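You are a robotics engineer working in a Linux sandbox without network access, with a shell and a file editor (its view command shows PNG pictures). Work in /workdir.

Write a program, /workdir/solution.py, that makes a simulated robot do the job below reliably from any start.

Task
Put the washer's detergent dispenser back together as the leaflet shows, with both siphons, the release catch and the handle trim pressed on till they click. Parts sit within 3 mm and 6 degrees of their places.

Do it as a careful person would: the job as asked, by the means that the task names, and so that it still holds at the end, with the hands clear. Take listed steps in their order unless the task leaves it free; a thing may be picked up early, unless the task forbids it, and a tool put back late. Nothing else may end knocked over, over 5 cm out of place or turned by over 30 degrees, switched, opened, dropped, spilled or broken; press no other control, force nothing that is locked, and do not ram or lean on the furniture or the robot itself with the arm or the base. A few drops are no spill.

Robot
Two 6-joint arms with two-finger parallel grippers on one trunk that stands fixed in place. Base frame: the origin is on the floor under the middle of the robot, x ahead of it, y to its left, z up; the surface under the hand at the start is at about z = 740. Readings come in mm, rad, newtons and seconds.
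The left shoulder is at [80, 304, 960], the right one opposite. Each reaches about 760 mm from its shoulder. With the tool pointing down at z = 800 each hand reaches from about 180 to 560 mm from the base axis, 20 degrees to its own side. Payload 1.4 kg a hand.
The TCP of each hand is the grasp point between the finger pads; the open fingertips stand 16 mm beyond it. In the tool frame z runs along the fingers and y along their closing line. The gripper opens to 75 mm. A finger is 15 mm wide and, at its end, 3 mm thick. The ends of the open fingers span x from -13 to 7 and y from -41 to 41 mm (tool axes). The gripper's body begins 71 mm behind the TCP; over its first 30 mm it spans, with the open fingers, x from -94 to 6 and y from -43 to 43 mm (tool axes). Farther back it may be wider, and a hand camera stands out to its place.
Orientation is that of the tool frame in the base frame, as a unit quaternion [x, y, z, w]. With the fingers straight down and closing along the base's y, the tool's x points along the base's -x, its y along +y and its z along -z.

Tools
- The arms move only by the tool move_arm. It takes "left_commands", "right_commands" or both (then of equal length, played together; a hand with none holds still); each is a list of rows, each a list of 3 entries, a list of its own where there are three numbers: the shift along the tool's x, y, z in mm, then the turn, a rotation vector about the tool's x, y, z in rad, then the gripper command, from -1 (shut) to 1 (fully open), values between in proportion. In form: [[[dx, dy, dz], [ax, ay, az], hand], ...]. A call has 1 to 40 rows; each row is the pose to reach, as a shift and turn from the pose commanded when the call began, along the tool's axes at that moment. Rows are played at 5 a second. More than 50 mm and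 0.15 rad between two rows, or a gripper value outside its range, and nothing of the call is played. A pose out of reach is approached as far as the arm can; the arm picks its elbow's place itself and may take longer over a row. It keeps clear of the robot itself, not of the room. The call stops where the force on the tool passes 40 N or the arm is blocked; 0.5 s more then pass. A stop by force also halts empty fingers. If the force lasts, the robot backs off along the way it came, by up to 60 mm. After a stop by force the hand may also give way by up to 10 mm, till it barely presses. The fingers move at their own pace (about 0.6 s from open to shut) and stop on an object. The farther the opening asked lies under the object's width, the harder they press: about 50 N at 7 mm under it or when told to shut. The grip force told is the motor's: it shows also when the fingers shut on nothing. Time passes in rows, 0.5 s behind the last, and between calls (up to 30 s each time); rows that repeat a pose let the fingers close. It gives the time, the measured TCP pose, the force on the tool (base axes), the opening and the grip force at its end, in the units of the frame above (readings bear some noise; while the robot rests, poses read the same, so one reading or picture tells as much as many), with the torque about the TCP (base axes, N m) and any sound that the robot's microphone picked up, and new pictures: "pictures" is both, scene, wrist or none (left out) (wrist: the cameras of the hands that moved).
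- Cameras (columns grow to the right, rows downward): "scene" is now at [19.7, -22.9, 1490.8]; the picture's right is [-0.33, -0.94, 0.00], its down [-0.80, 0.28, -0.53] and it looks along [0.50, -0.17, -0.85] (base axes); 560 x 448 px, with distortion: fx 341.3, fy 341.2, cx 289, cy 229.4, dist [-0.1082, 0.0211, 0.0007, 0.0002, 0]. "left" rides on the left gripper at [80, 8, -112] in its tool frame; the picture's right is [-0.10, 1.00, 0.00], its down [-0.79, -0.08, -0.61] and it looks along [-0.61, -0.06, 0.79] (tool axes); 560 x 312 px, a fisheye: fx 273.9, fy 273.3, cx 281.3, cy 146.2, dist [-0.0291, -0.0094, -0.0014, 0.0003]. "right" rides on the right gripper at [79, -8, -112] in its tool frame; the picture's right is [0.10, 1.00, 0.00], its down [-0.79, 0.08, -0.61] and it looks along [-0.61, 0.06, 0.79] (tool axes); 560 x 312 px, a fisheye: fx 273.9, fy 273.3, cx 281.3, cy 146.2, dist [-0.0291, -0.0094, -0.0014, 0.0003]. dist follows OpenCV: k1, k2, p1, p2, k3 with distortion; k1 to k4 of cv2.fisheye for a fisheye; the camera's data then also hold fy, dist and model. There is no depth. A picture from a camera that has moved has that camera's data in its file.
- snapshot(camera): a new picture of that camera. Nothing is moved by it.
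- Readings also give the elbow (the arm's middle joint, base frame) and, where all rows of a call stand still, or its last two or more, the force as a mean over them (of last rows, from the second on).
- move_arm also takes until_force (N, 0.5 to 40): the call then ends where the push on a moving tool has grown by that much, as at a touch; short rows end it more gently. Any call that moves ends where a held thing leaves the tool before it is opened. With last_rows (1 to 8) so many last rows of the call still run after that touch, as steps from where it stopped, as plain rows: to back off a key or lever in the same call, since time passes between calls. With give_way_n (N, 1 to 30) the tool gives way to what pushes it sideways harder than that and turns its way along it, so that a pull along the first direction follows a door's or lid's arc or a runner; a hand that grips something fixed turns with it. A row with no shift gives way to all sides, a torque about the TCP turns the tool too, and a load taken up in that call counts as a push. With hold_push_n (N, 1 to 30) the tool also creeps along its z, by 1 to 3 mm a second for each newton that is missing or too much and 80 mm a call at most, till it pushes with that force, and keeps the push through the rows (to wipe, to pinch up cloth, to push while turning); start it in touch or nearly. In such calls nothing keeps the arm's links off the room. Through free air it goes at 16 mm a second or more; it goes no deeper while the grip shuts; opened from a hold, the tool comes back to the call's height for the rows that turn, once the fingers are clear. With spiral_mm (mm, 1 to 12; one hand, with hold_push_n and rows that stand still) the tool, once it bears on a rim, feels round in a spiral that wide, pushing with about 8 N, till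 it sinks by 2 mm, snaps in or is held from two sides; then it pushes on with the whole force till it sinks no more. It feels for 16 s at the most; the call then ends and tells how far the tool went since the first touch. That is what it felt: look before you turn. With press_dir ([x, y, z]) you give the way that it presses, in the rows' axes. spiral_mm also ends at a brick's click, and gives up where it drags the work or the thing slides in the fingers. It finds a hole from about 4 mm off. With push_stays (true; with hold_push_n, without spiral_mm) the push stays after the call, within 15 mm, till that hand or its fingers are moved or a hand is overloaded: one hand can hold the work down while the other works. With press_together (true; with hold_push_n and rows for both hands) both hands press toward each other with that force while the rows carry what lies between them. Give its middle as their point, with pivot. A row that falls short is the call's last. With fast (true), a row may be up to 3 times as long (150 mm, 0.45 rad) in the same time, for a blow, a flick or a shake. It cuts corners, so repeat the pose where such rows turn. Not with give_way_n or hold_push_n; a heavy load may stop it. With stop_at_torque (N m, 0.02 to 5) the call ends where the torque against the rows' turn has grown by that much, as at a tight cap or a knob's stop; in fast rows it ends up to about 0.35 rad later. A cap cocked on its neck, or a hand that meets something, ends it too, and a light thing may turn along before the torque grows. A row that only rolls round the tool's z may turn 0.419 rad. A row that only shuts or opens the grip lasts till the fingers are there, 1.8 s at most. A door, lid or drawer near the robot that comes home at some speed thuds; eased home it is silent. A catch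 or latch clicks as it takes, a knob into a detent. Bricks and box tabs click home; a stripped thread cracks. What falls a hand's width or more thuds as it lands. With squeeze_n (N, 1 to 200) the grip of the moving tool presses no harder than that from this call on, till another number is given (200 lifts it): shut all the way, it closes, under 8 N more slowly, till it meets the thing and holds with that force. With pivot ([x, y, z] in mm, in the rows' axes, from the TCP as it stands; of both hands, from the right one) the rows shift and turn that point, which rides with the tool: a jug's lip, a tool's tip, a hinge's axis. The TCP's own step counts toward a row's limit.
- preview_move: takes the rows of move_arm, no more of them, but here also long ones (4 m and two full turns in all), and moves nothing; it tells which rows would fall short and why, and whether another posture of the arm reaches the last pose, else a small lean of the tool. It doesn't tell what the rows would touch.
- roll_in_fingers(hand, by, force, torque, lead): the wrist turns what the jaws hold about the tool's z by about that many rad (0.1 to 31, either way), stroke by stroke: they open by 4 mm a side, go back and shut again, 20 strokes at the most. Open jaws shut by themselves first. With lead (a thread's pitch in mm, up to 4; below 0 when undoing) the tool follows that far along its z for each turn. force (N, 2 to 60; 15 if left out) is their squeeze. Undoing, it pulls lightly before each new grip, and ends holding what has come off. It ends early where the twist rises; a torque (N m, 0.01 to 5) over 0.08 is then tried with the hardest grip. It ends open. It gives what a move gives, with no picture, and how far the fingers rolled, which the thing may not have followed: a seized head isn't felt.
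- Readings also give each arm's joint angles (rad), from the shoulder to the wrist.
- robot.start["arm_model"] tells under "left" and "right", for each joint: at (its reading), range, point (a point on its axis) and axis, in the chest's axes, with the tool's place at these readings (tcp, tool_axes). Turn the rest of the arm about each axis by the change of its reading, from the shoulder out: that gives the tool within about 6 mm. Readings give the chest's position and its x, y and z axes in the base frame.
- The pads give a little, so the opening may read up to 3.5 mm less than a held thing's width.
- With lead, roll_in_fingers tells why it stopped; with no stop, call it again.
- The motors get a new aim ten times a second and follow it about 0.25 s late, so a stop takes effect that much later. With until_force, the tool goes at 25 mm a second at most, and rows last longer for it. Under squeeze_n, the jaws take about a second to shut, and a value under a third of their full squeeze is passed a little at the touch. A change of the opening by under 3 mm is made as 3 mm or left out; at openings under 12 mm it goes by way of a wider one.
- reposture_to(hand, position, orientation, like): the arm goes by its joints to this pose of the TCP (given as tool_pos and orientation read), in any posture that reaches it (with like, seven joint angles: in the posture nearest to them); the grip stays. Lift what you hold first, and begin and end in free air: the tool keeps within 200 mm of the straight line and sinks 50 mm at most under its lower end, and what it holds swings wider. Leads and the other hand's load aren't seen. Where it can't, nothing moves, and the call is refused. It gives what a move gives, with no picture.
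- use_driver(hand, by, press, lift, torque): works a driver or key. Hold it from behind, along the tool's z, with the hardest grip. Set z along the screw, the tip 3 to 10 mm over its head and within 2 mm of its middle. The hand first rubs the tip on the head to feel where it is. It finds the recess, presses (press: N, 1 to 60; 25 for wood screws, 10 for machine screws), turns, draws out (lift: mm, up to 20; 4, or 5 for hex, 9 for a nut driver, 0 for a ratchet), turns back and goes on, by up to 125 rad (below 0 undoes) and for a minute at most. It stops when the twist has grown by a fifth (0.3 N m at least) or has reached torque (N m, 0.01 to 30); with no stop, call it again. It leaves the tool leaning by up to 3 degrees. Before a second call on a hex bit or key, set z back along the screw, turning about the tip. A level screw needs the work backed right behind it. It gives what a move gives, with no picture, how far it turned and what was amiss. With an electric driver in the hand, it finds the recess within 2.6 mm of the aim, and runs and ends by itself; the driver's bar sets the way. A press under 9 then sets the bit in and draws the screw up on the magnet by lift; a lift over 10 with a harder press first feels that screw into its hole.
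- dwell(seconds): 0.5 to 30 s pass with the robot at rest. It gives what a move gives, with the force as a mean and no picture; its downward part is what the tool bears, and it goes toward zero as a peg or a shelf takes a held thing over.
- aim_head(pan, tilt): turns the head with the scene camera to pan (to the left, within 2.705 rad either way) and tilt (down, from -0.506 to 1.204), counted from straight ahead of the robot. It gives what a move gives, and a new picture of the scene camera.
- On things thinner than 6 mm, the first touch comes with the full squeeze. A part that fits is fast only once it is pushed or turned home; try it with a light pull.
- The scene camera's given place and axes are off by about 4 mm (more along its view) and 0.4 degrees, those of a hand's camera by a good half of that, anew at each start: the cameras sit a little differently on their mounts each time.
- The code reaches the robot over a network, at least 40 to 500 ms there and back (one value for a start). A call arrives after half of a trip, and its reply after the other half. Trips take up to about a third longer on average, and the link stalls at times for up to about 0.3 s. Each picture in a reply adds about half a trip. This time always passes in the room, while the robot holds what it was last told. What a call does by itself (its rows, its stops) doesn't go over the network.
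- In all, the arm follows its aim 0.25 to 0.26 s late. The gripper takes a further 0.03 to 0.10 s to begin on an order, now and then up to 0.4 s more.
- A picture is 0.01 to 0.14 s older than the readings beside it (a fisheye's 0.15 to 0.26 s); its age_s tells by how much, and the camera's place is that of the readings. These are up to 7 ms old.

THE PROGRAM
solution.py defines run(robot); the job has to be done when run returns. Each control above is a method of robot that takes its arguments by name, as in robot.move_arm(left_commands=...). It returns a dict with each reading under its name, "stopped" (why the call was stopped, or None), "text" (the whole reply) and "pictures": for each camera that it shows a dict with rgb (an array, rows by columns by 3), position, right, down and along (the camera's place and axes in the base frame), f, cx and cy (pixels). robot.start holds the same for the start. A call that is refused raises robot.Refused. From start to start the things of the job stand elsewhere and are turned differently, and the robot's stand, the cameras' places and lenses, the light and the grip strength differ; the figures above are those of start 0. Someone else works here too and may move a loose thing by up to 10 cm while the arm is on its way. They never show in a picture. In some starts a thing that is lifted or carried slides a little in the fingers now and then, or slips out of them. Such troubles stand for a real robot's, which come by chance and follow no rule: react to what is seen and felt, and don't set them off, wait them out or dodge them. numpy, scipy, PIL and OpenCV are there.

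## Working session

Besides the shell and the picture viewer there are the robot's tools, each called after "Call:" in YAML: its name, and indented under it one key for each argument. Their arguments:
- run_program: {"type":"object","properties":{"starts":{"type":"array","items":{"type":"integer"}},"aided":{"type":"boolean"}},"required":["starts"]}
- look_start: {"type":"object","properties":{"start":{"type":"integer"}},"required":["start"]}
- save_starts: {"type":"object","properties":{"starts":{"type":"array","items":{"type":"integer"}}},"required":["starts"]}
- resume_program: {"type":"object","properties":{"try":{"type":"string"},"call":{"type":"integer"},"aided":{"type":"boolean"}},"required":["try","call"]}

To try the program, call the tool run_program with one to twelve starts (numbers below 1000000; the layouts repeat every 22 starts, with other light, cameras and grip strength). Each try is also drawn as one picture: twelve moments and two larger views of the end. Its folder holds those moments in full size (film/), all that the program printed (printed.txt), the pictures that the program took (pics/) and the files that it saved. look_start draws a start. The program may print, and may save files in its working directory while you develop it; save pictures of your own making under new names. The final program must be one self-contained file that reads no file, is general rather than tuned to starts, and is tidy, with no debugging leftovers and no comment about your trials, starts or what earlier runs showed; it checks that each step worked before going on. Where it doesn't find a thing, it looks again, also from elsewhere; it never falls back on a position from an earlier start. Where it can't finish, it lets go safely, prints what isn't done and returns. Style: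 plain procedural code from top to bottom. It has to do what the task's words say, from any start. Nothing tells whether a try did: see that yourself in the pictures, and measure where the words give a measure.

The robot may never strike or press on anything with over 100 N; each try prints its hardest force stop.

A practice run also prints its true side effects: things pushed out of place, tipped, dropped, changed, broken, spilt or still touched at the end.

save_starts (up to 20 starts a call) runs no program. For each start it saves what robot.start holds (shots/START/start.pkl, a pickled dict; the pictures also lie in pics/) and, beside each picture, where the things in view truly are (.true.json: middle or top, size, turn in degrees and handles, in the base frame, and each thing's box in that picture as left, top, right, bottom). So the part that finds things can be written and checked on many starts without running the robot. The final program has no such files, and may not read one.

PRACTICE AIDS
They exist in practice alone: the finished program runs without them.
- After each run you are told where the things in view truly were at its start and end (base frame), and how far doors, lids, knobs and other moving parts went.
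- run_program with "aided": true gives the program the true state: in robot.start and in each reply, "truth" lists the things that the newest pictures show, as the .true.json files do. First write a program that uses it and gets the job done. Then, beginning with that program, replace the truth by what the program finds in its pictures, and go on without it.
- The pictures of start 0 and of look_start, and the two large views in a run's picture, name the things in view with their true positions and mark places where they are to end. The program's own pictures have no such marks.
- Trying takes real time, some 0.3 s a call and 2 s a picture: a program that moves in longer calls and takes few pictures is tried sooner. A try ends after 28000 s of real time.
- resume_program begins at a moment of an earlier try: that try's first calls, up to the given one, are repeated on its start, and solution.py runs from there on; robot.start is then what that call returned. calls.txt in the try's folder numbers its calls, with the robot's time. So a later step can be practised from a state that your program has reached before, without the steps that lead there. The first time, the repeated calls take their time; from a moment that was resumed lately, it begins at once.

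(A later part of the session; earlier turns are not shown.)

```bash
cd /workdir && cat src/p5*.py src/p6*.py
```

```text
# ---------------------------------------------------------------- keeping track of things

places = {}
seated = {}
# The filter's state: the drift of each arm and the pose of each landmark.
OWN = {'left': slice(0, 9), 'right': slice(9, 18), 'dispenser': slice(18, 24), 'rest': slice(24, 30)}
landmarks = {}
doubt = np.zeros((30, 30))


def wake(robot):
    note(robot.start)
    for hand, state in hands.items():
        state.update(aim=state['read'], opening=75.0, load=None, grip=None, short=False, looks=0, drift=np.zeros(9))
        state.update(camera=inv(state['read']) @ make_view(robot.start['pictures'][hand])['pose'], mount_known=spread(2.5, 0.01))
        q = joints_for(hand, pose(arm_base(hand) + (380, 0, -130), DOWN))[0]
        levers = np.array([(tool_for(hand, q + nudge) - tool_for(hand, q))[:3, 3] / 1e-4 for nudge in np.eye(6) * 1e-4]).T
        causes = np.block([[np.eye(6), np.zeros((6, 3))], [-levers, np.eye(3)]]) * np.repeat((1.3 * DEG, 2.5 * DEG, 3.0), 3)
        doubt[OWN[hand], OWN[hand]] = causes @ causes.T


def place(name, T):
    places[name] = T
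    if name == 'dispenser':
        places.update({part: T @ seat for part, seat in seated.items()})


def middle_of(name):
    return apply(places[name], SHAPE[name]['middle'])


def find_mount(hand, view):
    """Corrects the camera's place on the hand by the outline of the open fingers."""
    state = hands[hand]
    prior = inv(state['camera'])
    T, fit, told = refine(view, 'fingers', prior, prior, state['mount_known'], (12, 10, 7, 5, 3, 2, 1.5))
    if fit > 0.6:
        state['camera'], state['mount_known'] = inv(T), state['mount_known'] + told


def hand_view(robot, hand, reply):
    """The picture of the hand's camera, with its true pose and with the gripper as a screen."""
    state = hands[hand]
    if hand not in reply.get('pictures', {}):
        reply = note(robot.snapshot(camera=hand))
    view = make_view(reply['pictures'][hand])
    if state['width'] > 74.5 and state['mount_known'][2, 2] < 3:
        find_mount(hand, view)
    view.update(hand=hand, pose=tool(hand) @ state['camera'], gripper=gripper_screens(state['camera'], state['width']))
    if state['load']:
        place(state['load'], tool(hand) @ state['held'])
    return view


def set_screens(view, name):
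    """Makes everything but the named thing a screen in this view."""
    view['screens'] = list(view.get('gripper', []))
    for other, T in places.items():
        if name == 'dispenser' and other in seated:
            view['screens'].append(('rider', seated[other], SHAPE[other]['opaque']))
        elif other != name:
            view['screens'].append(('boxes', inv(T) @ view['pose'], SHAPE[other]['opaque']))


def best_fit(view, name, guesses, frame, reach, millimetres, degrees):
    """The best fit within reach mm of guesses that are sure to so many mm and degrees in a frame.

    Gives the pose, how well it fits and what the picture tells of it.
    """
    to_camera = inv(view['pose'])
    guesses, frame = [to_camera @ T for T in guesses], to_camera @ frame
    pixels = reach * view['f'] / np.linalg.norm(apply(guesses[0], SHAPE[name]['middle']))
    fits = [(guesses[0], 0.0, np.zeros((6, 6)))]
    for _, T, guess in search(view, name, guesses, spread(millimetres, 1, frame)[:3, :3], pixels, 1.0 + pixels / 20)[:3]:
        fits.append(refine(view, name, T, guess, spread(millimetres, degrees, inv(guess) @ frame)))
        if fits[-1][1] > 0.85:
            break
    T, fit, told = max(fits, key=lambda item: item[1])
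    return view['pose'] @ T, fit, told


def lengthwise_evidence(view, T):
    """What speaks for the dispenser's place along its long walls: its end walls and the coloured parts in it."""
    T = inv(view['pose']) @ T
    point, pixel, normal, border, _ = outline(view, 'dispenser', T)
    ends, evidence = np.abs(np.abs(point[:, 1]) - 93.5) < 1.6, 0.0
    if ends.any():
        offset, weight = edge_offsets(view, 'dispenser', pixel[ends], normal[ends], border[ends], 1.5)
        evidence = np.sum((np.abs(offset) < 0.8) * np.clip(3 * weight, 0, 1)) / 300
    for name in seated.keys() & HUES.keys():
        top = SHAPE[name]['skin'][SHAPE[name]['skin'][:, 2] + PARTS[name][0][2] > 50][::5]
        pixel = project(view, apply(T @ seated[name], top))
        evidence += 0.5 * np.sum(sample(likeness(view, name), pixel) * in_picture(view, pixel)) / len(top) if len(top) else 0
    return evidence


def see(view, name, reach=6.0, turns=(0,), loose=1.0, enough=0.5):
    """Looks for a thing that rests near its known place; notes the place and gives how well it fits."""
    set_screens(view, name)
    frame, sure = pose(middle_of(name)), (np.array((2.5, 2.5, 1.5)) * loose, (0.6 * loose, 0.6 * loose, 5))
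    best = best_fit(view, name, [turned(places[name], Z * angle * DEG, middle_of(name)) for angle in turns], frame, reach, *sure)
    along = (inv(places[name]) @ best[0])[1, 3]
    if name == 'dispenser' and (abs(along) > 3 or (reach > 6 and best[1] < 0.9)):
        steps = [step for step in (0, -6, 6, -13, 13) if abs(step) < reach]
        found = [best] + [best_fit(view, name, [best[0] @ pose(Y * (step - along))], frame, 2, *sure) for step in steps]
        best = max(found, key=lambda item: item[1] + lengthwise_evidence(view, item[0]) - abs((inv(places[name]) @ item[0])[1, 3]) / (12 * reach))
    T, fit, view['told'] = best
    if fit > enough:
        place(name, T)
    return fit


def see_load(view, in_full_sight=True, just_taken=False):
    """Measures how the held thing sits in the fingers, where it may have slid down or turned; gives how well it fits."""
    state, now = hands[view['hand']], tool(view['hand'])
    name, grip, to_camera = state['load'], state['grip'], inv(state['camera'])
    set_screens(view, name)
    firm = spread((0.6, 0.5, 1.5), (0.5, 0.7, 0.5), inv(grip))
    T, fit, _ = refine(view, name, to_camera @ state['held'], to_camera @ grip, firm, (4, 3, 2, 2, 1.5))
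    T = view['pose'] @ T
    for angles, wanted in (((0,), 0.9 if just_taken else 0.7), (range(-30, 31, 5), 0.55)):
        if fit < wanted and in_full_sight:
            guesses = [now @ pose(axes=turn(Y * angle * DEG)) @ grip for angle in angles]
            slid, better, _ = best_fit(view, name, guesses, now, 12, (1.5, 0.6, 3), (0.8, 1 + 2 * (len(angles) > 1), 0.8))
            shown = [outline(view, name, inv(view['pose']) @ guess)[3].sum() for guess in (T, slid)]
            rise = (apply(slid, SHAPE[name]['middle']) - apply(T, SHAPE[name]['middle']))[2]
            LOG('    slid? %.2f %.2f' % (fit, better), shown, fmt(inv(now) @ slid @ inv(grip)))  # DEV
            if better > 0.7 and better * min(shown[1] / max(shown[0], 1), 1) > fit + 0.1 and (just_taken or rise < 0.5 or fit < 0.35):
                LOG('    SLID')  # DEV
                T, fit, state['grip'] = slid, better, inv(now) @ slid
    if fit > 0.45:
        state['held'] = inv(now) @ T
    place(name, now @ state['held'])
    return fit


def learn_drift(view, name, expected):
    """One step of a Kalman filter that learns the joints' errors from a landmark that has just been seen."""
    hand, own, T = view['hand'], OWN[name], places[name]
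    state, seen = hands[hand], inv(view['pose']) @ T
    off = to_step(inv(landmarks.get(name, expected)) @ T)
    if name not in landmarks or (state['looks'] > 2 and (np.linalg.norm(off[:2]) > 9 or abs(off[5]) > 6 * DEG)):
        mat = 1.5 * (name == 'dispenser')
        landmarks[name] = pose((*expected[:2, 3], TABLE_Z + mat), turn(aligning(expected[:3, 2], Z)) @ expected[:3, :3])
        doubt[own], doubt[:, own] = 0, 0
        doubt[own, own] = inv(spread((15, 15, 0.5 + mat), (0.2 + mat / 4, 0.2 + mat / 4, 5)))

    def miss(change):
        camera = true_pose_at(hand, state['read'], state['drift'] + change[OWN[hand]]) @ state['camera']
        return to_step(inv(landmarks[name] @ to_pose(change[own])) @ camera @ seen)

    base = miss(np.zeros(30))
    rates = np.stack([(miss(nudge) - base) / 1e-4 for nudge in np.eye(30) * 1e-4], 1)
    noise = inv(view['told'] + spread(50, 20)) + inv(spread(1.5, 0.3))
    gain = doubt @ rates.T @ inv(rates @ doubt @ rates.T + noise)
    change = -gain @ base
    doubt[:] -= gain @ rates @ doubt
    for side in hands:
        hands[side]['drift'] = hands[side]['drift'] + change[OWN[side]]
    for mark in landmarks:
        landmarks[mark] = landmarks[mark] @ to_pose(change[OWN[mark]])
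    state['looks'] += 1
    view['pose'] = tool(hand) @ state['camera']
    place(name, view['pose'] @ seen)


def see_landmarks(view):
    """Learns from the dispenser and the slotted rest where they are near and in good sight.

    As long as little is known of the arm's errors, its camera may point some degrees off in any way.
    """
    eye = view['pose'][:3, 3]
    for name in ('dispenser', 'rest'):
        if name in places and np.linalg.norm(middle_of(name) - eye) < 340:
            expected = places[name]
            set_screens(view, name)
            if outline(view, name, inv(view['pose']) @ expected)[4] > 0.3:
                if hands[view['hand']]['looks'] < 3:
                    guesses = [turned(expected, (np.array(k) - 3) * 4 * DEG, eye) for k in np.ndindex(7, 7, 7)]
                    place(name, best_fit(view, name, guesses, pose(middle_of(name)), 22, 12, 3)[0])
                if see(view, name, 14, (-4, 0, 4), 3, 0.75) > 0.75:
                    learn_drift(view, name, expected)
                else:
                    place(name, expected)


# ---------------------------------------------------------------- the room

CELL, MAP_CORNER, MAP_SHAPE = 2.0, np.array([-100.0, -900.0]), (620, 900)
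GRID = np.dstack([*(np.indices(MAP_SHAPE) * CELL + MAP_CORNER[:, None, None] + CELL / 2), np.full(MAP_SHAPE, TABLE_Z)])
room = {'bare': np.zeros(MAP_SHAPE, bool), 'floor': np.full(MAP_SHAPE, TABLE_Z + 160, np.float32)}
ruled_out = []


def cells(points):
    index = ((points[..., :2] - MAP_CORNER) / CELL).astype(int)
    return np.clip(index[..., 0], 0, MAP_SHAPE[0] - 1), np.clip(index[..., 1], 0, MAP_SHAPE[1] - 1)


def disc(radius):
    size = 2 * int(round(radius / CELL)) + 1
    return cv2.getStructuringElement(cv2.MORPH_ELLIPSE, (size, size))


def hull_of(mask):
    return cv2.fillConvexPoly(np.zeros(mask.shape, np.uint8), cv2.convexHull(cv2.findNonZero(mask.astype(np.uint8))), 1) > 0


def ground_under(points):
    """The cells under the hull of some points."""
    mask = np.zeros(MAP_SHAPE, bool)
    mask[cells(points)] = True
    return hull_of(mask)


def blue_of_table(view):
    blue = cv2.GaussianBlur(view['log'][..., 2] - view['log'][..., 0], (0, 0), 1) > 0.2
    _, labels, sizes, _ = cv2.connectedComponentsWithStats(cv2.morphologyEx(blue.astype(np.uint8), cv2.MORPH_OPEN, disc(4)))
    return labels == 1 + sizes[1:, cv2.CC_STAT_AREA].argmax()


def see_table(view):
    """Notes where the table is bare and how far it goes. Beyond it and the robot there may be walls."""
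    pixels = project(view, apply(inv(view['pose']), GRID.reshape(-1, 3))).reshape(*MAP_SHAPE, 2)
    room['bare'] |= (sample(blue_of_table(view).astype(np.float32), pixels) > 0.5) & in_picture(view, pixels)
    room['table'] = hull_of(room['bare'])
    x, y = GRID[..., 0], np.abs(GRID[..., 1])
    room['floor'] = np.where(hull_of(room['table'] | ((x < 300) & (y < 530))), TABLE_Z, 1400).astype(np.float32)
    room['floor'][(x < 160) & (y < 410)] = 895


def heights(things, floor=None):
    """The height of whatever stands on each cell."""
    top = (room['floor'] if floor is None else floor).copy()
    for name, T in things.items():
        points = apply(T, SHAPE[name]['skin'])
        np.maximum.at(top, cells(points), points[:, 2].astype(np.float32))
    return top


def resting(name, up, yaw, spot):
    """The pose of a thing that rests with its middle over a spot: on the table, on the slotted rest or in the dispenser."""
    R, level = turn(Z * yaw) @ turn(aligning(np.array(up, float) + 1e-9 * X, Z)), TABLE_Z
    if name in PARTS and is_over('rest', spot):
        level += 6
    elif name in PARTS and is_over('dispenser', spot):
        level = places['dispenser'][2, 3] + 3
    middle, lowest = R @ SHAPE[name]['middle'], (SHAPE[name]['corners'] @ R[2]).min()
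    return pose((spot[0] - middle[0], spot[1] - middle[1], level - lowest), R)


def is_over(base, spot, margin=0):
    return base in places and (np.abs(apply(inv(places[base]), (*spot[:2], TABLE_Z))[:2]) < SHAPE[base]['size'][:2] / 2 + margin).all()


def settled(name, T):
    """The nearest of a thing's ways to rest."""
    R = T[:3, :3]
    if name in SIPHONS and abs(R[2, 2]) < 0.7:
        R = np.array([Z, unit(np.cross(R[:, 2], Z)), unit(R[:, 2] * (1, 1, 0))]).T
    elif name in PLATES and R[2, 1] < -0.7:
        R = R @ HALF_TURN[:3, :3]
    up = max(RESTS[name], key=lambda up: R[2] @ up)
    spin = turn(aligning(R @ up, Z)) @ R @ resting(name, up, 0, (0, 0))[:3, :3].T
    return resting(name, up, np.arctan2(spin[1, 0], spin[0, 0]), apply(T, SHAPE[name]['middle']))


def settle(name):
    place(name, settled(name, places[name]))


def is_propped(name, T):
    """Whether a part at this pose lies on or against something, rather than in one of its ways to rest."""
    rest, middle = settled(name, T), SHAPE[name]['middle']
    axis = 2 if name in SIPHONS else slice(3)
    tilt = np.abs(np.abs(T[2, axis]) - np.abs(rest[2, axis])).max()
    return name in PARTS and (tilt > 0.12 or apply(T - rest, middle)[2] > 12)


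def unexplained(view, name):
    """A map of where the picture shows something of the thing's colour that isn't yet known."""
    like, table = likeness(view, name), blue_of_table(view)
    weight = like.copy() if name in HUES else (~table & (like > np.median(like[table]) + 0.4)).astype(np.float32)
    known = [(T, SHAPE[other]['corners']) for other, T in places.items()
             if other != name and (other != 'rest' or name == 'handle trim') and (name not in HUES or other == 'leaflet')]
    if name in HUES and 'dispenser' in places:
        known += [(places['dispenser'], skin((x - 8, x + 8, y - 8, y + 8, low, high), 99)) for x, y, _, low, high in POSTS if name in SIPHONS]
    for T, corners in known:
        cv2.fillConvexPoly(weight, cv2.convexHull(project(view, apply(inv(view['pose']) @ T, corners)).astype(np.int32)), 0)
    return weight


def likely_spots(view, name):
    """Points over the table where the thing may be."""
    width = np.sort(SHAPE[name]['size'])[1] * view['f'] / (view['pose'][2, 3] - TABLE_Z + 100)
    weight = cv2.GaussianBlur(unexplained(view, name) * hull_of(blue_of_table(view)), (0, 0), min(width / 4, 3 if name in HUES else 8))
    level, least, spots = TABLE_Z + min(SHAPE[name]['size'][2] / 2, 130), max(0.04, 0.25 * weight.max()), []
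    while weight.max() > least and len(spots) < 24:
        pixel = cv2.minMaxLoc(weight)[3]
        cv2.circle(weight, pixel, int(np.clip(width / 2, 9, 30)), 0, -1)
        ray, eye = view['pose'][:3, :3] @ rays(view, pixel), view['pose'][:3, 3]
        if ray[2] < -0.3:
            spots.append(eye + ray * (level - eye[2]) / ray[2])
    return spots


def may_lie(name, T):
    """Whether a thing may lie so: not under or behind the leaflet or in the dispenser's walls, nor where it was sought in vain."""
    middle = apply(T, SHAPE[name]['middle'])
    x, y, _ = apply(inv(places['leaflet']), middle) if name != 'leaflet' and 'leaflet' in places else np.full(3, np.inf)
    if name in PARTS and is_over('dispenser', middle, 20):
        if within(SHAPE['dispenser']['bulk'], apply(inv(places['dispenser']) @ T, SHAPE[name]['edges'][:, 0])).mean() > 0.25:
            return False
    return not (abs(x) < 235 and y > -15) and all(np.linalg.norm(middle - spot) > 25 for spot in ruled_out)


def locate(view, name, spots, reach, ups):
    """Tries every turn of the thing, in each way to rest, within reach mm of the spots; gives the best fit and its pose."""
    set_screens(view, name)
    to_camera, size = inv(view['pose']), SHAPE[name]['size'].max()
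    scale = view['f'] / np.linalg.norm(spots[0] - view['pose'][:3, 3])
    step, count = np.clip(max(size / 25, reach / 20) * scale, 1.2, 6), 36 if size > 80 else 18
    fits, level = [(0.0, 0.0, resting(name, ups[0], 0, spots[0]))], spread((30, 30, 2), 1, to_camera)[:3, :3]
    for up in ups:
        guesses = [to_camera @ resting(name, up, yaw, spot) for spot in spots for yaw in np.arange(count) * 2 * np.pi / count]
        found = [view['pose'] @ T for _, T, _ in search(view, name, guesses, level, reach * scale, step)]
        for T in [T for T in found if may_lie(name, T)][:8 if len(ups) == 1 else 5]:
            middle = apply(T, SHAPE[name]['middle'])
            turns = [turned(T, Z * angle / count, middle) for angle in (-2, 0, 2)]
            T, fit, _ = best_fit(view, name, turns, pose(middle), 6 / scale, (8, 8, 2), (0.8, 0.8, 5))
            fits.append((fit + sum(row[0] for row in search(view, name, [to_camera @ T], level, 0, 1.5)), fit, T))
    return max(fits, key=lambda item: item[0])[1:]


def colour_patch(view, name):
    """The pixels of the largest patch of a part's colour that lies near its known place."""
    if (name, 'patch') not in view['maps']:
        _, labels, sizes, centres = cv2.connectedComponentsWithStats((unexplained(view, name) > 0.5).astype(np.uint8))
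        eye, sight = view['pose'][:3, 3], rays(view, centres) @ view['pose'][:3, :3].T
        spots = eye + sight * (TABLE_Z + 30 - eye[2]) / np.minimum(sight[:, 2:], -0.01)
        sizes = sizes[:, cv2.CC_STAT_AREA] * (np.linalg.norm(spots - middle_of(name), axis=1) < 160) * (np.arange(len(spots)) > 0)
        view['maps'][name, 'patch'] = np.argwhere((labels == sizes.argmax()) & (sizes.max() > 150))[:, ::-1]
    return view['maps'][name, 'patch']


def credible(view, name, fit, T):
    """A fit with its pose, rated lower where it leaves much of the part's colour unexplained, or little of the trim in sight."""
    seen = inv(view['pose']) @ T
    if name == 'handle trim':
        fit *= min(1, outline(view, name, seen)[4] / 0.6)
    elif name in HUES and len(colour_patch(view, name)):
        points, (u, v) = apply(seen, SHAPE[name]['skin'][::3]), colour_patch(view, name).T
        pixels = project(view, points[~screened(view, seen, points)]).astype(np.int32)
        covered = np.zeros(view['rgb'].shape[:2], np.uint8)
        if len(pixels):
            cv2.fillConvexPoly(covered, cv2.convexHull(pixels), 1)
        fit *= min(1, 0.2 + covered[v, u].mean())
    return fit, T


def poses_like(view, name, patch, attitudes):
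    """For each attitude the pose in which the thing is about as wide as a patch of pixels in all directions, the likest first."""
    eye, sight = view['pose'][:3, 3], rays(view, patch) @ view['pose'][:3, :3].T
    ahead = unit(sight.mean(0))
    ways = turn(np.arange(16)[:, None] * ahead * np.pi / 8) @ unit(np.cross(ahead, X))
    points = SHAPE[name]['edges'][::3, 0] if name in SIPHONS else SHAPE[name]['corners']
    points, far = (points - SHAPE[name]['middle']) @ np.swapaxes(attitudes, 1, 2), (TABLE_Z + 40 - eye[2]) / ahead[2]
    seen, model = (sight @ ways.T / (sight @ ahead)[:, None]).max(0), (points @ ways.T / (far + points @ ahead)[..., None]).max(1)
    centred = np.eye(16) - ways @ ways.T / 8
    scale = model @ centred @ seen / np.sum(model @ centred * model, 1)
    rest = seen - scale[:, None] * model
    middle = eye + (ahead + rest @ ways / 8) * far / scale[:, None]
    height = middle[:, 2] + points[..., 2].min(1) - TABLE_Z
    order = np.argsort(np.abs(rest @ centred).mean(1) + (np.abs(height - 32) > 45))
    return pose(middle - attitudes @ SHAPE[name]['middle'], attitudes)[order]


def locate_propped(view, name):
    """Fits a coloured part to its patch, level on the dispenser's rim or in any attitude; gives the best fit and its pose."""
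    patch, eye, to_camera, fits = colour_patch(view, name), view['pose'][:3, 3], inv(view['pose']), []
    level = np.array([resting(name, up, yaw, (0, 0))[:3, :3] for up in RESTS[name] for yaw in np.arange(72) * np.pi / 36])
    guesses = [(T, 0.12, 10, 10) for T in poses_like(view, name, patch, Rotation.random(4000, random_state=0).as_matrix())[:24]]
    for T in poses_like(view, name, patch, level)[:24]:
        middle, rise = apply(T, SHAPE[name]['middle']), places['dispenser'][2, 3] + 50 - apply(T, SHAPE[name]['corners'])[:, 2].min()
        if abs(rise) < 20 and is_over('dispenser', middle, 10):
            guesses.append((shifted(T, (middle - eye) * rise / (middle - eye)[2]), 0, 1.5, 1.5))
    props = obstacles(all_but(name))[1]
    for T, unlikely, millimetres, degrees in guesses:
        known = spread((8, 8, millimetres), (degrees, degrees, 10), inv(T) @ pose(apply(T, SHAPE[name]['middle'])))
        T, fit, _ = refine(view, name, to_camera @ T, to_camera @ T, known, (8, 6, 4, 3, 2, 2, 1.5))
        T = view['pose'] @ T
        points = apply(T, SHAPE[name]['edges'][:, 0])
        borne = (props[cells(points)] > np.maximum(points[:, 2] - 8, TABLE_Z)).any()
        fits.append(credible(view, name, (fit - unlikely) * borne * may_lie(name, T), T))
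    return max(fits, key=lambda item: item[0])


def see_room(view, names):
    """Looks for the named things in a picture that shows much of the table."""
    for name in names:
        spots, reach = likely_spots(view, name), np.clip(np.sort(SHAPE[name]['size'])[1] / 2, 14, 70)
        best = 0.5
        for ups in (RESTS[name][:1], RESTS[name][1:]):
            if spots and ups and best < 0.7:
                fit, T = locate(view, name, spots, reach, ups)
                if fit > best:
                    best, places[name] = fit + 0.1 * (fit < 0.6), T
                    settle(name)
        LOG('room', name, '%.2f' % best, middle_of(name) if name in places else None)  # DEV
    plates = [middle_of(name) for name in PLATES if name in places]
    if 'rest' in names and 'rest' in places and plates and apply(inv(places['rest']), plates)[:, 1].mean() > 0:
        places['rest'] = places['rest'] @ HALF_TURN
```

```bash
cd /workdir && cat src/p7*.py
```

```text
# ---------------------------------------------------------------- planning

def finger_outline():
    """Points on one finger, with y counted outward from its pad."""
    points = []
    for z in (16, 12, 8, 4, 0, -4, -9, -14, -20, -26, -32, -38, -44, -50):
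        back, thick = np.interp(-z, -FINGER[:, 0], FINGER[:, 1]), 2 + 0.39 * (16 - z)
        points += [(back, 0, z), (7.2, 0, z)] + [(x, thick, z) for x in np.linspace(back, 7.2, int((7.2 - back) / 9) + 2)]
    return np.array(points)


FINGER_POINTS = finger_outline()
PAD_POINTS = np.array([(x, 0, z) for x in (-4, -1, 2, 5) for z in (16, 14, 12, 9, 6)])
BODY_POINTS = np.concatenate([skin((-98, 8, -52, 52, -100, -56), 22), skin((66, 96, -22, 22, -130, -98), 22),
                              skin((8, 66, -20, 20, -125, -104), 30), skin((-85, 0, -40, 40, -260, -130), 45)])
DISPENSER_GROUND = skin((-96, 96, -112, 96, 0, 0), 12)
STEP_COST = 1.2
LEAST_STEEP = -0.3  # how far down the fingers have to point at least
grasps = {}
failed_picks = {}  # the hand and its axes in each vain attempt on a thing since it was last taken up


def finger_points(openings):
    points = FINGER_POINTS + np.asarray(openings, float)[..., None, None] * Y / 2
    return np.concatenate([points, points * (1, -1, 1)], -2)


def grasps_of(name):
    """All ways to hold a thing: the tool's pose in the thing's frame, the point held, the width there and a cost."""
    if name not in grasps:
        found = []
        for point, axis, width, cost in HOLDS[name]:
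            for closing in (np.array(axis), -np.array(axis)):
                back = Y if closing[2] else Z
                for angle in np.arange(-180, 180, 10) if name in HOLLOW or closing[2] else np.arange(-130, 131, 10):
                    R = np.array([np.cross(back, closing), closing, -back]).T @ turn(Y * angle * DEG)
                    for depth in (2, 4.5, 7, 10):
                        T = pose(point + R[:, 2] * (depth - 16), R)
                        points = np.concatenate([finger_points(width + 4), finger_points(width + 16), BODY_POINTS])
                        if not within(SHAPE[name]['bulk'] + (-1.2, 1.2) * 3, apply(T, points)).any():
                            found.append((T, point, width, cost + 0.03 * (10 - depth)))
        grasps[name] = dict(zip(('tool', 'point', 'width', 'cost'), map(np.array, zip(*found))))
    return grasps[name]


def obstacles(things):
    """Height maps in which the things are widened by a little and by a good margin."""
    top = heights(things)
    return cv2.dilate(top, disc(2)), cv2.dilate(top, disc(12))


def all_but(*names):
    return {name: T for name, T in places.items() if name not in names}


def headroom(points, top):
    return (points[..., 2] - top[cells(points)]).min(-1)


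def postures(hand, target, leans, sides, rolls):
    """The tool's axes for an arm that points at a target, leaned outward and aside and rolled by so many degrees."""
    swing = turn(Z * np.arctan2(*(target - arm_base(hand))[1::-1]))
    return np.array([swing @ turn(-Y * lean * DEG) @ turn(X * side * DEG) @ DOWN @ turn(Z * roll * DEG)
                     for lean in leans for side in sides for roll in rolls])


def arm_cost(hand, T, lift):
    """How awkward it is for the arm to reach these tool poses and to rise from them."""
    joints, margin = room_to_move(hand, T)
    margin = np.minimum(margin, room_to_move(hand, shifted(T, Z * lift))[1])
    lean, across = np.arccos(np.clip(-T[..., 2, 2], -1, 1)), np.clip(np.abs(joints[..., 0]) - 0.85, 0, 2) / 0.4
    return np.where(margin > 0.06, (lean / (55 * DEG)) ** 2 + across ** 2 + 1.2 * np.clip(1 - margin / 0.3, 0, 1) ** 2, np.inf)


def crowding(T, widths, maps, gaps):
    """How tight it is round the hand at these poses, and by how much the fingers can best open there."""
    costs, best = np.full(len(T), np.inf), np.zeros(len(T))
    for first in range(0, len(T), 500):
        some = np.arange(first, min(first + 500, len(T)))
        body = headroom(apply(T[some], BODY_POINTS), maps[1])
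        some, body = some[body > 6], body[body > 6]
        for gap in gaps:
            points = apply(T[some], finger_points(np.minimum(widths[some] + gap, 75)))
            free = headroom(points, maps[0]) > 1.0
            some, body, points = some[free], body[free], points[free]
            costs[some] = 0.4 * (headroom(points, maps[1]) < 0) + 0.5 * np.clip(1 - body / 25, 0, 1) + 0.05 * (gaps[-1] - gap)
            best[some] = gap
    return costs, best


def off_the_table(T, widths, most):
    """These poses of the tool, raised by so much at most to keep its fingertips off the table."""
    return shifted(T, Z * np.clip(TABLE_Z + 1.2 - apply(T, finger_points(widths + 8))[..., 2].min(1), 0, most)[:, None])


def slim_bite(name, by, tools):
    """A cost for grasps, with the tool at these poses in the thing's frame, in which a pad gets little more than an edge."""
    grasp, boxes = grasps_of(name), SHAPE[name]['bulk']
    point, across = grasp['point'][by, None], np.abs(grasp['tool'][by, None, :3, 1]) < 0.9
    held = ((point > boxes[:, 0::2] - 1) & (point < boxes[:, 1::2] + 1)).all(-1)
    wanted = np.minimum(np.where(across, (boxes[:, 1::2] - boxes[:, 0::2]) / 2, np.inf).min(-1), 8)
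    bites = []
    for sign in (-1, 1):
        pad = apply(tools, PAD_POINTS + sign * Y * grasp['width'][by, None, None] / 2)[:, :, None]
        inside = np.where(across[:, None], np.minimum(pad - boxes[:, 0::2], boxes[:, 1::2] - pad), np.inf).min(-1).max(1)
        bites.append(np.where(held, inside / wanted, -1).max(1))
    return 8 * np.clip(1 - np.minimum(*bites), 0, 2) ** 2


def from_above(name, thing, propped):
    """The grasps in which the fingers point down. They close level too, unless there may be room under the thing."""
    T = thing @ grasps_of(name)['tool']
    return np.nonzero((T[:, 2, 2] < LEAST_STEEP) & ((np.abs(T[:, 2, 1]) < 0.06) | propped | (name == 'front panel')))[0]


def holding_costs(name, poses, maps, lift=45, propped=False):
    """For each hand, pose of the thing and grasp: the cost of holding it so. Also the gap for the fingers."""
    grasp = grasps_of(name)
    costs, gap = np.full((2, len(poses), len(grasp['cost'])), np.inf, np.float32), np.zeros((len(poses), len(grasp['cost'])), np.float32)
    for at, thing in enumerate(poses):
        T, by = thing @ grasp['tool'], from_above(name, thing, propped)
        arm = np.array([arm_cost(hand, T[by], lift) for hand in hands])
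        by, arm = by[np.isfinite(arm).any(0)], arm[:, np.isfinite(arm).any(0)]
        T = off_the_table(T[by], grasp['width'][by], 7) if name in PLATES else T[by]
        tight, gap[at, by] = crowding(T, grasp['width'][by], maps, (8, 16, 24))
        costs[:, at, by] = arm + tight + grasp['cost'][by] / 2
    return costs, gap


def picking_costs(name, maps):
    """For each hand and grasp: the cost of taking the thing from its place, the tool's pose on it and the opening.

    Out at the arm's reach the fingers may meet a loose thing askew; it then turns into line as they shut.
    A plate that lies flat is taken by the very tips.
    """
    grasp, place = grasps_of(name), places[name]
    lift, propped = 55 if name in PLATES else 40, is_propped(name, place)
    costs, gap = holding_costs(name, place[None], maps, lift, propped)
    T = place @ grasp['tool']
    tools = inv(place) @ off_the_table(T, grasp['width'], 7 * (name in PLATES))
    costs, tools, opening = costs[:, 0], np.array([tools] * 2), np.array([grasp['width'] + gap[0]] * 2)
    usable = from_above(name, place, propped)
    yaws, tilts = (np.union1d(angles, np.negative(angles)) for angles in SKEWS.get(name, ((0,), (0,))))
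    point, along = apply(place, grasp['point'][usable]), unit(np.cross(T[usable, :3, 1], Z))
    for awkward, yaw, tilt in sorted((0.8 + (yaw / 25) ** 2 + (tilt / 15) ** 2, yaw, tilt) for yaw in yaws for tilt in tilts):
        if awkward > costs.min() + 2.4:
            break
        R = turn(Z * yaw * DEG) @ turn(along * tilt * DEG)
        askew = pose(point - (R @ point[..., None])[..., 0], R) @ T[usable]
        wide = grasp['width'][usable] + 0.5 * (abs(yaw) + abs(tilt))
        askew = off_the_table(askew, wide, 7 if name in PLATES else 2.5 + abs(tilt) / 6)
        tight, gap = crowding(askew, wide, maps, (8, 16))
        slim = slim_bite(name, usable, inv(place) @ askew)
        for k, hand in enumerate(hands):
            cost = arm_cost(hand, askew, lift) + tight + grasp['cost'][usable] / 2 + awkward + slim
            better = cost < costs[k, usable]
            chosen = usable[better]
            costs[k, chosen], tools[k, chosen], opening[k, chosen] = cost[better], inv(place) @ askew[better], (wide + gap)[better]
    for hand, axes in failed_picks.get(name, ()):
        k = list(hands).index(hand)
        costs[k] += np.sum(axes * (place @ tools[k])[:, :3, :3], (1, 2)) > 1 + 2 * np.cos(30 * DEG)
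    return costs, tools, np.minimum(opening, 75)


def seats_of(name):
    """The poses in the dispenser's frame in which the part is home."""
    count = 12 if name in SIPHONS else 1 if name == 'front panel' else 2
    return pose(PARTS[name][0], turn(np.arange(count)[:, None] * Z * 2 * np.pi / count))


def seat_crowding(name):
    """For each seat and grasp: how tight it is round the hand in the dispenser, and the gap that the fingers can open by."""
    body, order, grasp = pose((500, 0, TABLE_Z)), list(PARTS), grasps_of(name)
    things = {other: body @ seats_of(other)[0] for other in order[:order.index(name)]}
    top = heights(dict(things, dispenser=body), np.full(MAP_SHAPE, TABLE_Z, np.float32))
    T = shifted((body @ seats_of(name)[:, None] @ grasp['tool']).reshape(-1, 4, 4), -Z * 4)
    costs, gap = np.full(len(T), np.inf), np.zeros(len(T))
    upright = T[:, 2, 2] < (-0.9 if name in CLICKING else -0.5)
    widths = np.tile(grasp['width'], len(seats_of(name)))[upright]
    costs[upright], gap[upright] = crowding(T[upright], widths, (cv2.dilate(top, disc(1)), cv2.dilate(top, disc(10))), (1, 5, 9))
    costs[gap < 5] = np.inf
    return costs.reshape(-1, len(grasp['cost'])), gap.reshape(-1, len(grasp['cost']))


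def seating_costs(name, bodies, maps):
    """For each hand, pose of the dispenser, seat and grasp: the cost of fitting the part so."""
    grasp, (tight, _) = grasps_of(name), seat_crowding(name)
    seat, by = np.nonzero(np.isfinite(tight))
    tools, back = np.unique((seats_of(name)[seat] @ grasp['tool'][by]).round(4) + 0.0, axis=0, return_inverse=True)
    costs = np.zeros((2, len(bodies), len(tools)), np.float32)
    for at, body in enumerate(bodies):
        T = body @ tools
        lean = np.arccos(np.clip(-T[:, 2, 2], -1, 1))
        blocked = headroom(apply(T, BODY_POINTS[::3]), maps[1]) < 6
        for k, hand in enumerate(hands):
            cost = arm_cost(hand, T, PARTS[name][1] + 35) + (lean / (30 * DEG)) ** 2
            if name in CLICKING:
                # To press, the arm needs short levers, and room toward the trunk for the pose that it is then sent to.
                out = np.linalg.norm((T[:, :3, 3] - arm_base(hand))[:, :2], axis=-1)
                cost += (out / 480) ** 2 + np.clip((345 - T[:, 0, 3]) / 22, 0, 5) ** 2
            costs[k, at] = np.where(blocked, np.inf, cost)
    return costs[:, :, back.ravel()] + (tight[seat, by] + grasp['cost'][by]).astype(np.float32), seat, by


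def footprint(name):
    low, high = SHAPE[name]['corners'].min(0), SHAPE[name]['corners'].max(0)
    return skin(np.c_[low, high], max(12, SHAPE[name]['size'].max() / 12))


def distance_to(mask):
    return cv2.distanceTransform((~mask).astype(np.uint8), cv2.DIST_L2, 3) * CELL


def room_to_take_plates():
    """The cells that a hand covers low down when it takes the plates, which may stand far out, in the easiest way."""
    mask = np.zeros(MAP_SHAPE, bool)
    for name in PLATES:
        if name in places and name not in seated:
            costs, tools, _ = picking_costs(name, obstacles(all_but('dispenser', *PARTS)))
            points = apply(places[name] @ tools[np.unravel_index(costs.argmin(), costs.shape)], BODY_POINTS)
            if np.isfinite(costs.min()) and points[:, 2].min() < TABLE_Z + 95:
                mask |= ground_under(points[points[:, 2] < TABLE_Z + 95])
    return mask


def free_poses(name, keep_clear):
    """Ways to put the part down on bare table, with a cost for being near other things or walls."""
    space = distance_to((heights(all_but(name)) > TABLE_Z) | ~room['bare'] | keep_clear)
    spots = [(x, y) for x in range(250, 620, 45) for y in range(-495, 500, 45) if space[cells(np.array((x, y)))] > 25]
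    ups = [up for up in RESTS[name] if up[2] > places[name][2, 2] - 0.3]
    poses = np.array([resting(name, up, yaw, spot) for spot in spots for up in ups for yaw in np.arange(12) * np.pi / 6]).reshape(-1, 4, 4)
    gap, walls = space[cells(apply(poses, footprint(name)))].min(1), distance_to(room['floor'] > 1000)[cells(poses[:, :3, 3])]
    costs = np.where(gap > 18, np.clip(1 - gap / 60, 0, 1) + np.clip(2.5 - walls / 60, 0, 2) + 1.5 * (name in PLATES), np.inf)
    chosen = np.random.default_rng(0).permutation(np.nonzero(np.isfinite(costs))[0])[:600]
    return poses[chosen], costs[chosen]


def cheapest_chain(pick, put, remaining, extra):
    """The first move of the cheapest chain of moves; gives its whole cost, the hand, the grasp and the pose's number.

    A chain ends at a pose for what remains to be done from there, and each pose on the way costs its extra.
    """
    for _ in range(3):
        onward = (put + (remaining + extra)[:, None]).min(1)
        remaining = np.minimum(remaining, (put + onward[:, None]).min((0, 2)) + STEP_COST)
    total = pick[:, None] + put + (remaining + extra)[:, None]
    hand, at, by = np.unravel_index(total.argmin(), total.shape)
    return total.min(), hand, by, at


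def move_of(name, picking, hand, by, goal, gap, home):
    grasp = grasps_of(name)
    return {'name': name, 'hand': list(hands)[hand], 'pick': picking[1][hand, by], 'opening': picking[2][hand, by],
            'held': grasp['tool'][by], 'point': grasp['point'][by], 'width': grasp['width'][by], 'goal': goal, 'gap': gap, 'home': home}


def plan_part(name, body, keep_clear=None):
    """The next move that brings a part toward its seat in the dispenser at this pose, or only aside from some cells."""
    maps, aside = obstacles(all_but(name)), keep_clear is not None
    picking = picking_costs(name, maps)
    seating, seat, by = seating_costs(name, body[None], obstacles(all_but('dispenser', name, *(PARTS if aside else seated))))
    direct = picking[0][:, by] + seating[:, 0]
    best, move = np.inf, None
    if not aside and np.isfinite(direct).any():
        best, (hand, k) = direct.min(), np.unravel_index(direct.argmin(), direct.shape)
        move = move_of(name, picking, hand, by[k], seats_of(name)[seat[k]], seat_crowding(name)[1][seat[k], by[k]], True)
    if best > picking[0].min() + seating.min() + STEP_COST + 0.6 or aside:
        poses, extra = free_poses(name, room_to_take_plates() | (keep_clear if aside else False))
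        if len(poses):
            put, gap = holding_costs(name, poses, maps)
            remaining = (put[:, :, by] + seating).min((0, 2)) + STEP_COST
            cost, hand, grasp, at = cheapest_chain(picking[0], put, np.minimum(remaining, 50 if aside else np.inf), extra)
            if cost < best:
                best, move = cost, move_of(name, picking, hand, grasp, poses[at], gap[at, grasp], False)
    LOG('plan', name, '%.1f' % best, describe(move))  # DEV
    return move


def fingertip_poses(name):
    """Ways to rest the shut fingertips on top of a thing, best first: rows of cost, hand and the tool's pose."""
    sides = places[name][:3, :3] * SHAPE[name]['size']
    spots = middle_of(name) + np.outer((0, -0.2, 0.2), sides[:, np.linalg.norm(sides[:2], axis=0).argmax()])
    spots[:, 2] = cv2.dilate(heights({name: places[name]}), disc(2))[cells(spots)]
    around, whole, found = obstacles(all_but(name))[0], obstacles(places)[1], []
    for hand in hands:
        R = postures(hand, spots[0], range(0, 71, 5), (-10, 0, 10), range(-115, 116, 23))
        tips = R @ (1.5, 0, 16) * (1, 1, 0) + Z * (finger_points(0) @ R[:, 2].T).min(0)[:, None]
        for spot, off_middle in zip(spots, (0, 0.7, 0.7)):
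            T = pose(spot - tips, R)
            body = headroom(apply(T, BODY_POINTS), whole)
            cost = arm_cost(hand, T, 35) + off_middle + np.clip(1 - body / 15, 0, 1)
            usable = np.isfinite(cost) & (body > 3) & (headroom(apply(T, finger_points(0)), around) > 1)
            found += [(cost[k], hand, T[k]) for k in np.nonzero(usable)[0]]
    return sorted(found, key=lambda row: row[0])[:60]


def plan_dragging(name):
    """How to draw a thing that is hard to take to where that is easier: the hand, its pose on the thing and the way."""
    start, maps, touches = places[name], obstacles(all_but(name)), fingertip_poses(name)
    body, points = apply(start, footprint(name)), np.concatenate([finger_points(0), BODY_POINTS])
    best, plan = np.inf, None
    for way in [turn(Z * angle) @ X * length for angle in np.arange(12) * np.pi / 6 for length in (45, 90)]:
        steps = np.linspace(0.3, 1, 6)[:, None, None] * way
        if (maps[0][cells(body + steps)] > body[:, 2].min() + 3).any() or not room['table'][cells(body + 1.3 * way)].all():
            continue
        free = [row for row in touches if np.isfinite(arm_cost(row[1], shifted(row[2], way), 35))
                and headroom(apply(row[2], points) + steps, maps[0]).min() > 1]
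        if free:
            places[name] = shifted(start, way)
            cost = free[0][0] + min(picking_costs(name, maps)[0].min(), 20) + 2 * np.mean(~room['bare'][cells(body + way)])
            places[name] = start
            if cost < best:
                best, plan = cost, (free[0][1], inv(start) @ free[0][2], way)
    LOG('plan drag', name, '%.1f' % best, len(touches), plan and (plan[0], lean_of(start @ plan[1]), room_to_move(plan[0], start @ plan[1]), plan[2]))  # DEV
    return plan


def plan_laying_by(hand):
    """A free place where the hand can put down what it holds, and the gap that the fingers can open by there."""
    state = hands[hand]
    poses, costs = free_poses(state['load'], room_to_take_plates())
    T = shifted(poses, Z * 2) @ inv(state['held'])
    tight, gap = crowding(T, np.full(len(T), state['width']), obstacles(all_but(state['load'])), (8, 16, 24))
    costs = costs + tight + arm_cost(hand, T, 45)
    return (poses[costs.argmin()], gap[costs.argmin()]) if np.isfinite(costs).any() else (state['origin'], 8)


def in_the_way(mask):
    """The loose parts that lie on or by some cells."""
    space = distance_to(mask)
    return [name for name in PARTS if name in places and name not in seated and space[cells(apply(places[name], footprint(name)))].min() < 18]


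def plan_dispenser(worth):
    """The next move toward the pose where the dispenser is best worked on, if that is worth so much."""
    todo, needed = [name for name in PARTS if name not in seated], room_to_take_plates()
    fixed = obstacles(all_but('dispenser', *PARTS))
    space = distance_to((fixed[0] > TABLE_Z) | ~room['table'] | needed)
    bodies = np.array([resting('dispenser', Z, yaw, (x, y)) for x in range(280, 530, 30) for y in range(-320, 321, 40)
                       for yaw in np.arange(18) * np.pi / 9])
    bodies = np.concatenate([places['dispenser'][None], bodies[space[cells(apply(bodies, DISPENSER_GROUND))].min(1) > 12]])
    ground = cells(apply(bodies, DISPENSER_GROUND))
    work, extra = 40.0 * needed[ground].any(1), np.full(len(bodies), STEP_COST)
    for name in todo:
        seating, _, by = seating_costs(name, bodies, fixed)
        pick = picking_costs(name, obstacles(all_but(name)))[0] if name in places else np.zeros((2, len(grasps_of(name)['cost'])))
        easiest = np.minimum(pick.min(1), 8)
        regrasped = np.minimum(easiest + STEP_COST + 1, easiest[::-1] + STEP_COST + 2.5) + 3 * (name in PLATES)
        work += np.minimum((np.minimum(pick[:, by], regrasped[:, None])[:, None] + seating).min((0, 2)), 40)
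        if name in places:
            gap = distance_to(ground_under(apply(places[name], footprint(name))))[ground].min(1)
            work += 0.5 * np.clip(1 - gap / 50, 0, 1)
            extra += (gap < 18) * (8 if name in PLATES else 4 if name == 'front panel' else 1.5)
    picking = picking_costs('dispenser', obstacles(all_but('dispenser')))
    put, gap = holding_costs('dispenser', bodies, fixed)
    cost, hand, by, at = cheapest_chain(picking[0], put, work, extra)
    LOG('work pose: stay %.1f move %.1f there %.1f' % (work[0], cost, work[at]))  # DEV
    if cost + worth >= work[0]:
        return None
    move = move_of('dispenser', picking, hand, by, bodies[at], gap[at, by], False)
    LOG(describe(move))  # DEV
    return move
```

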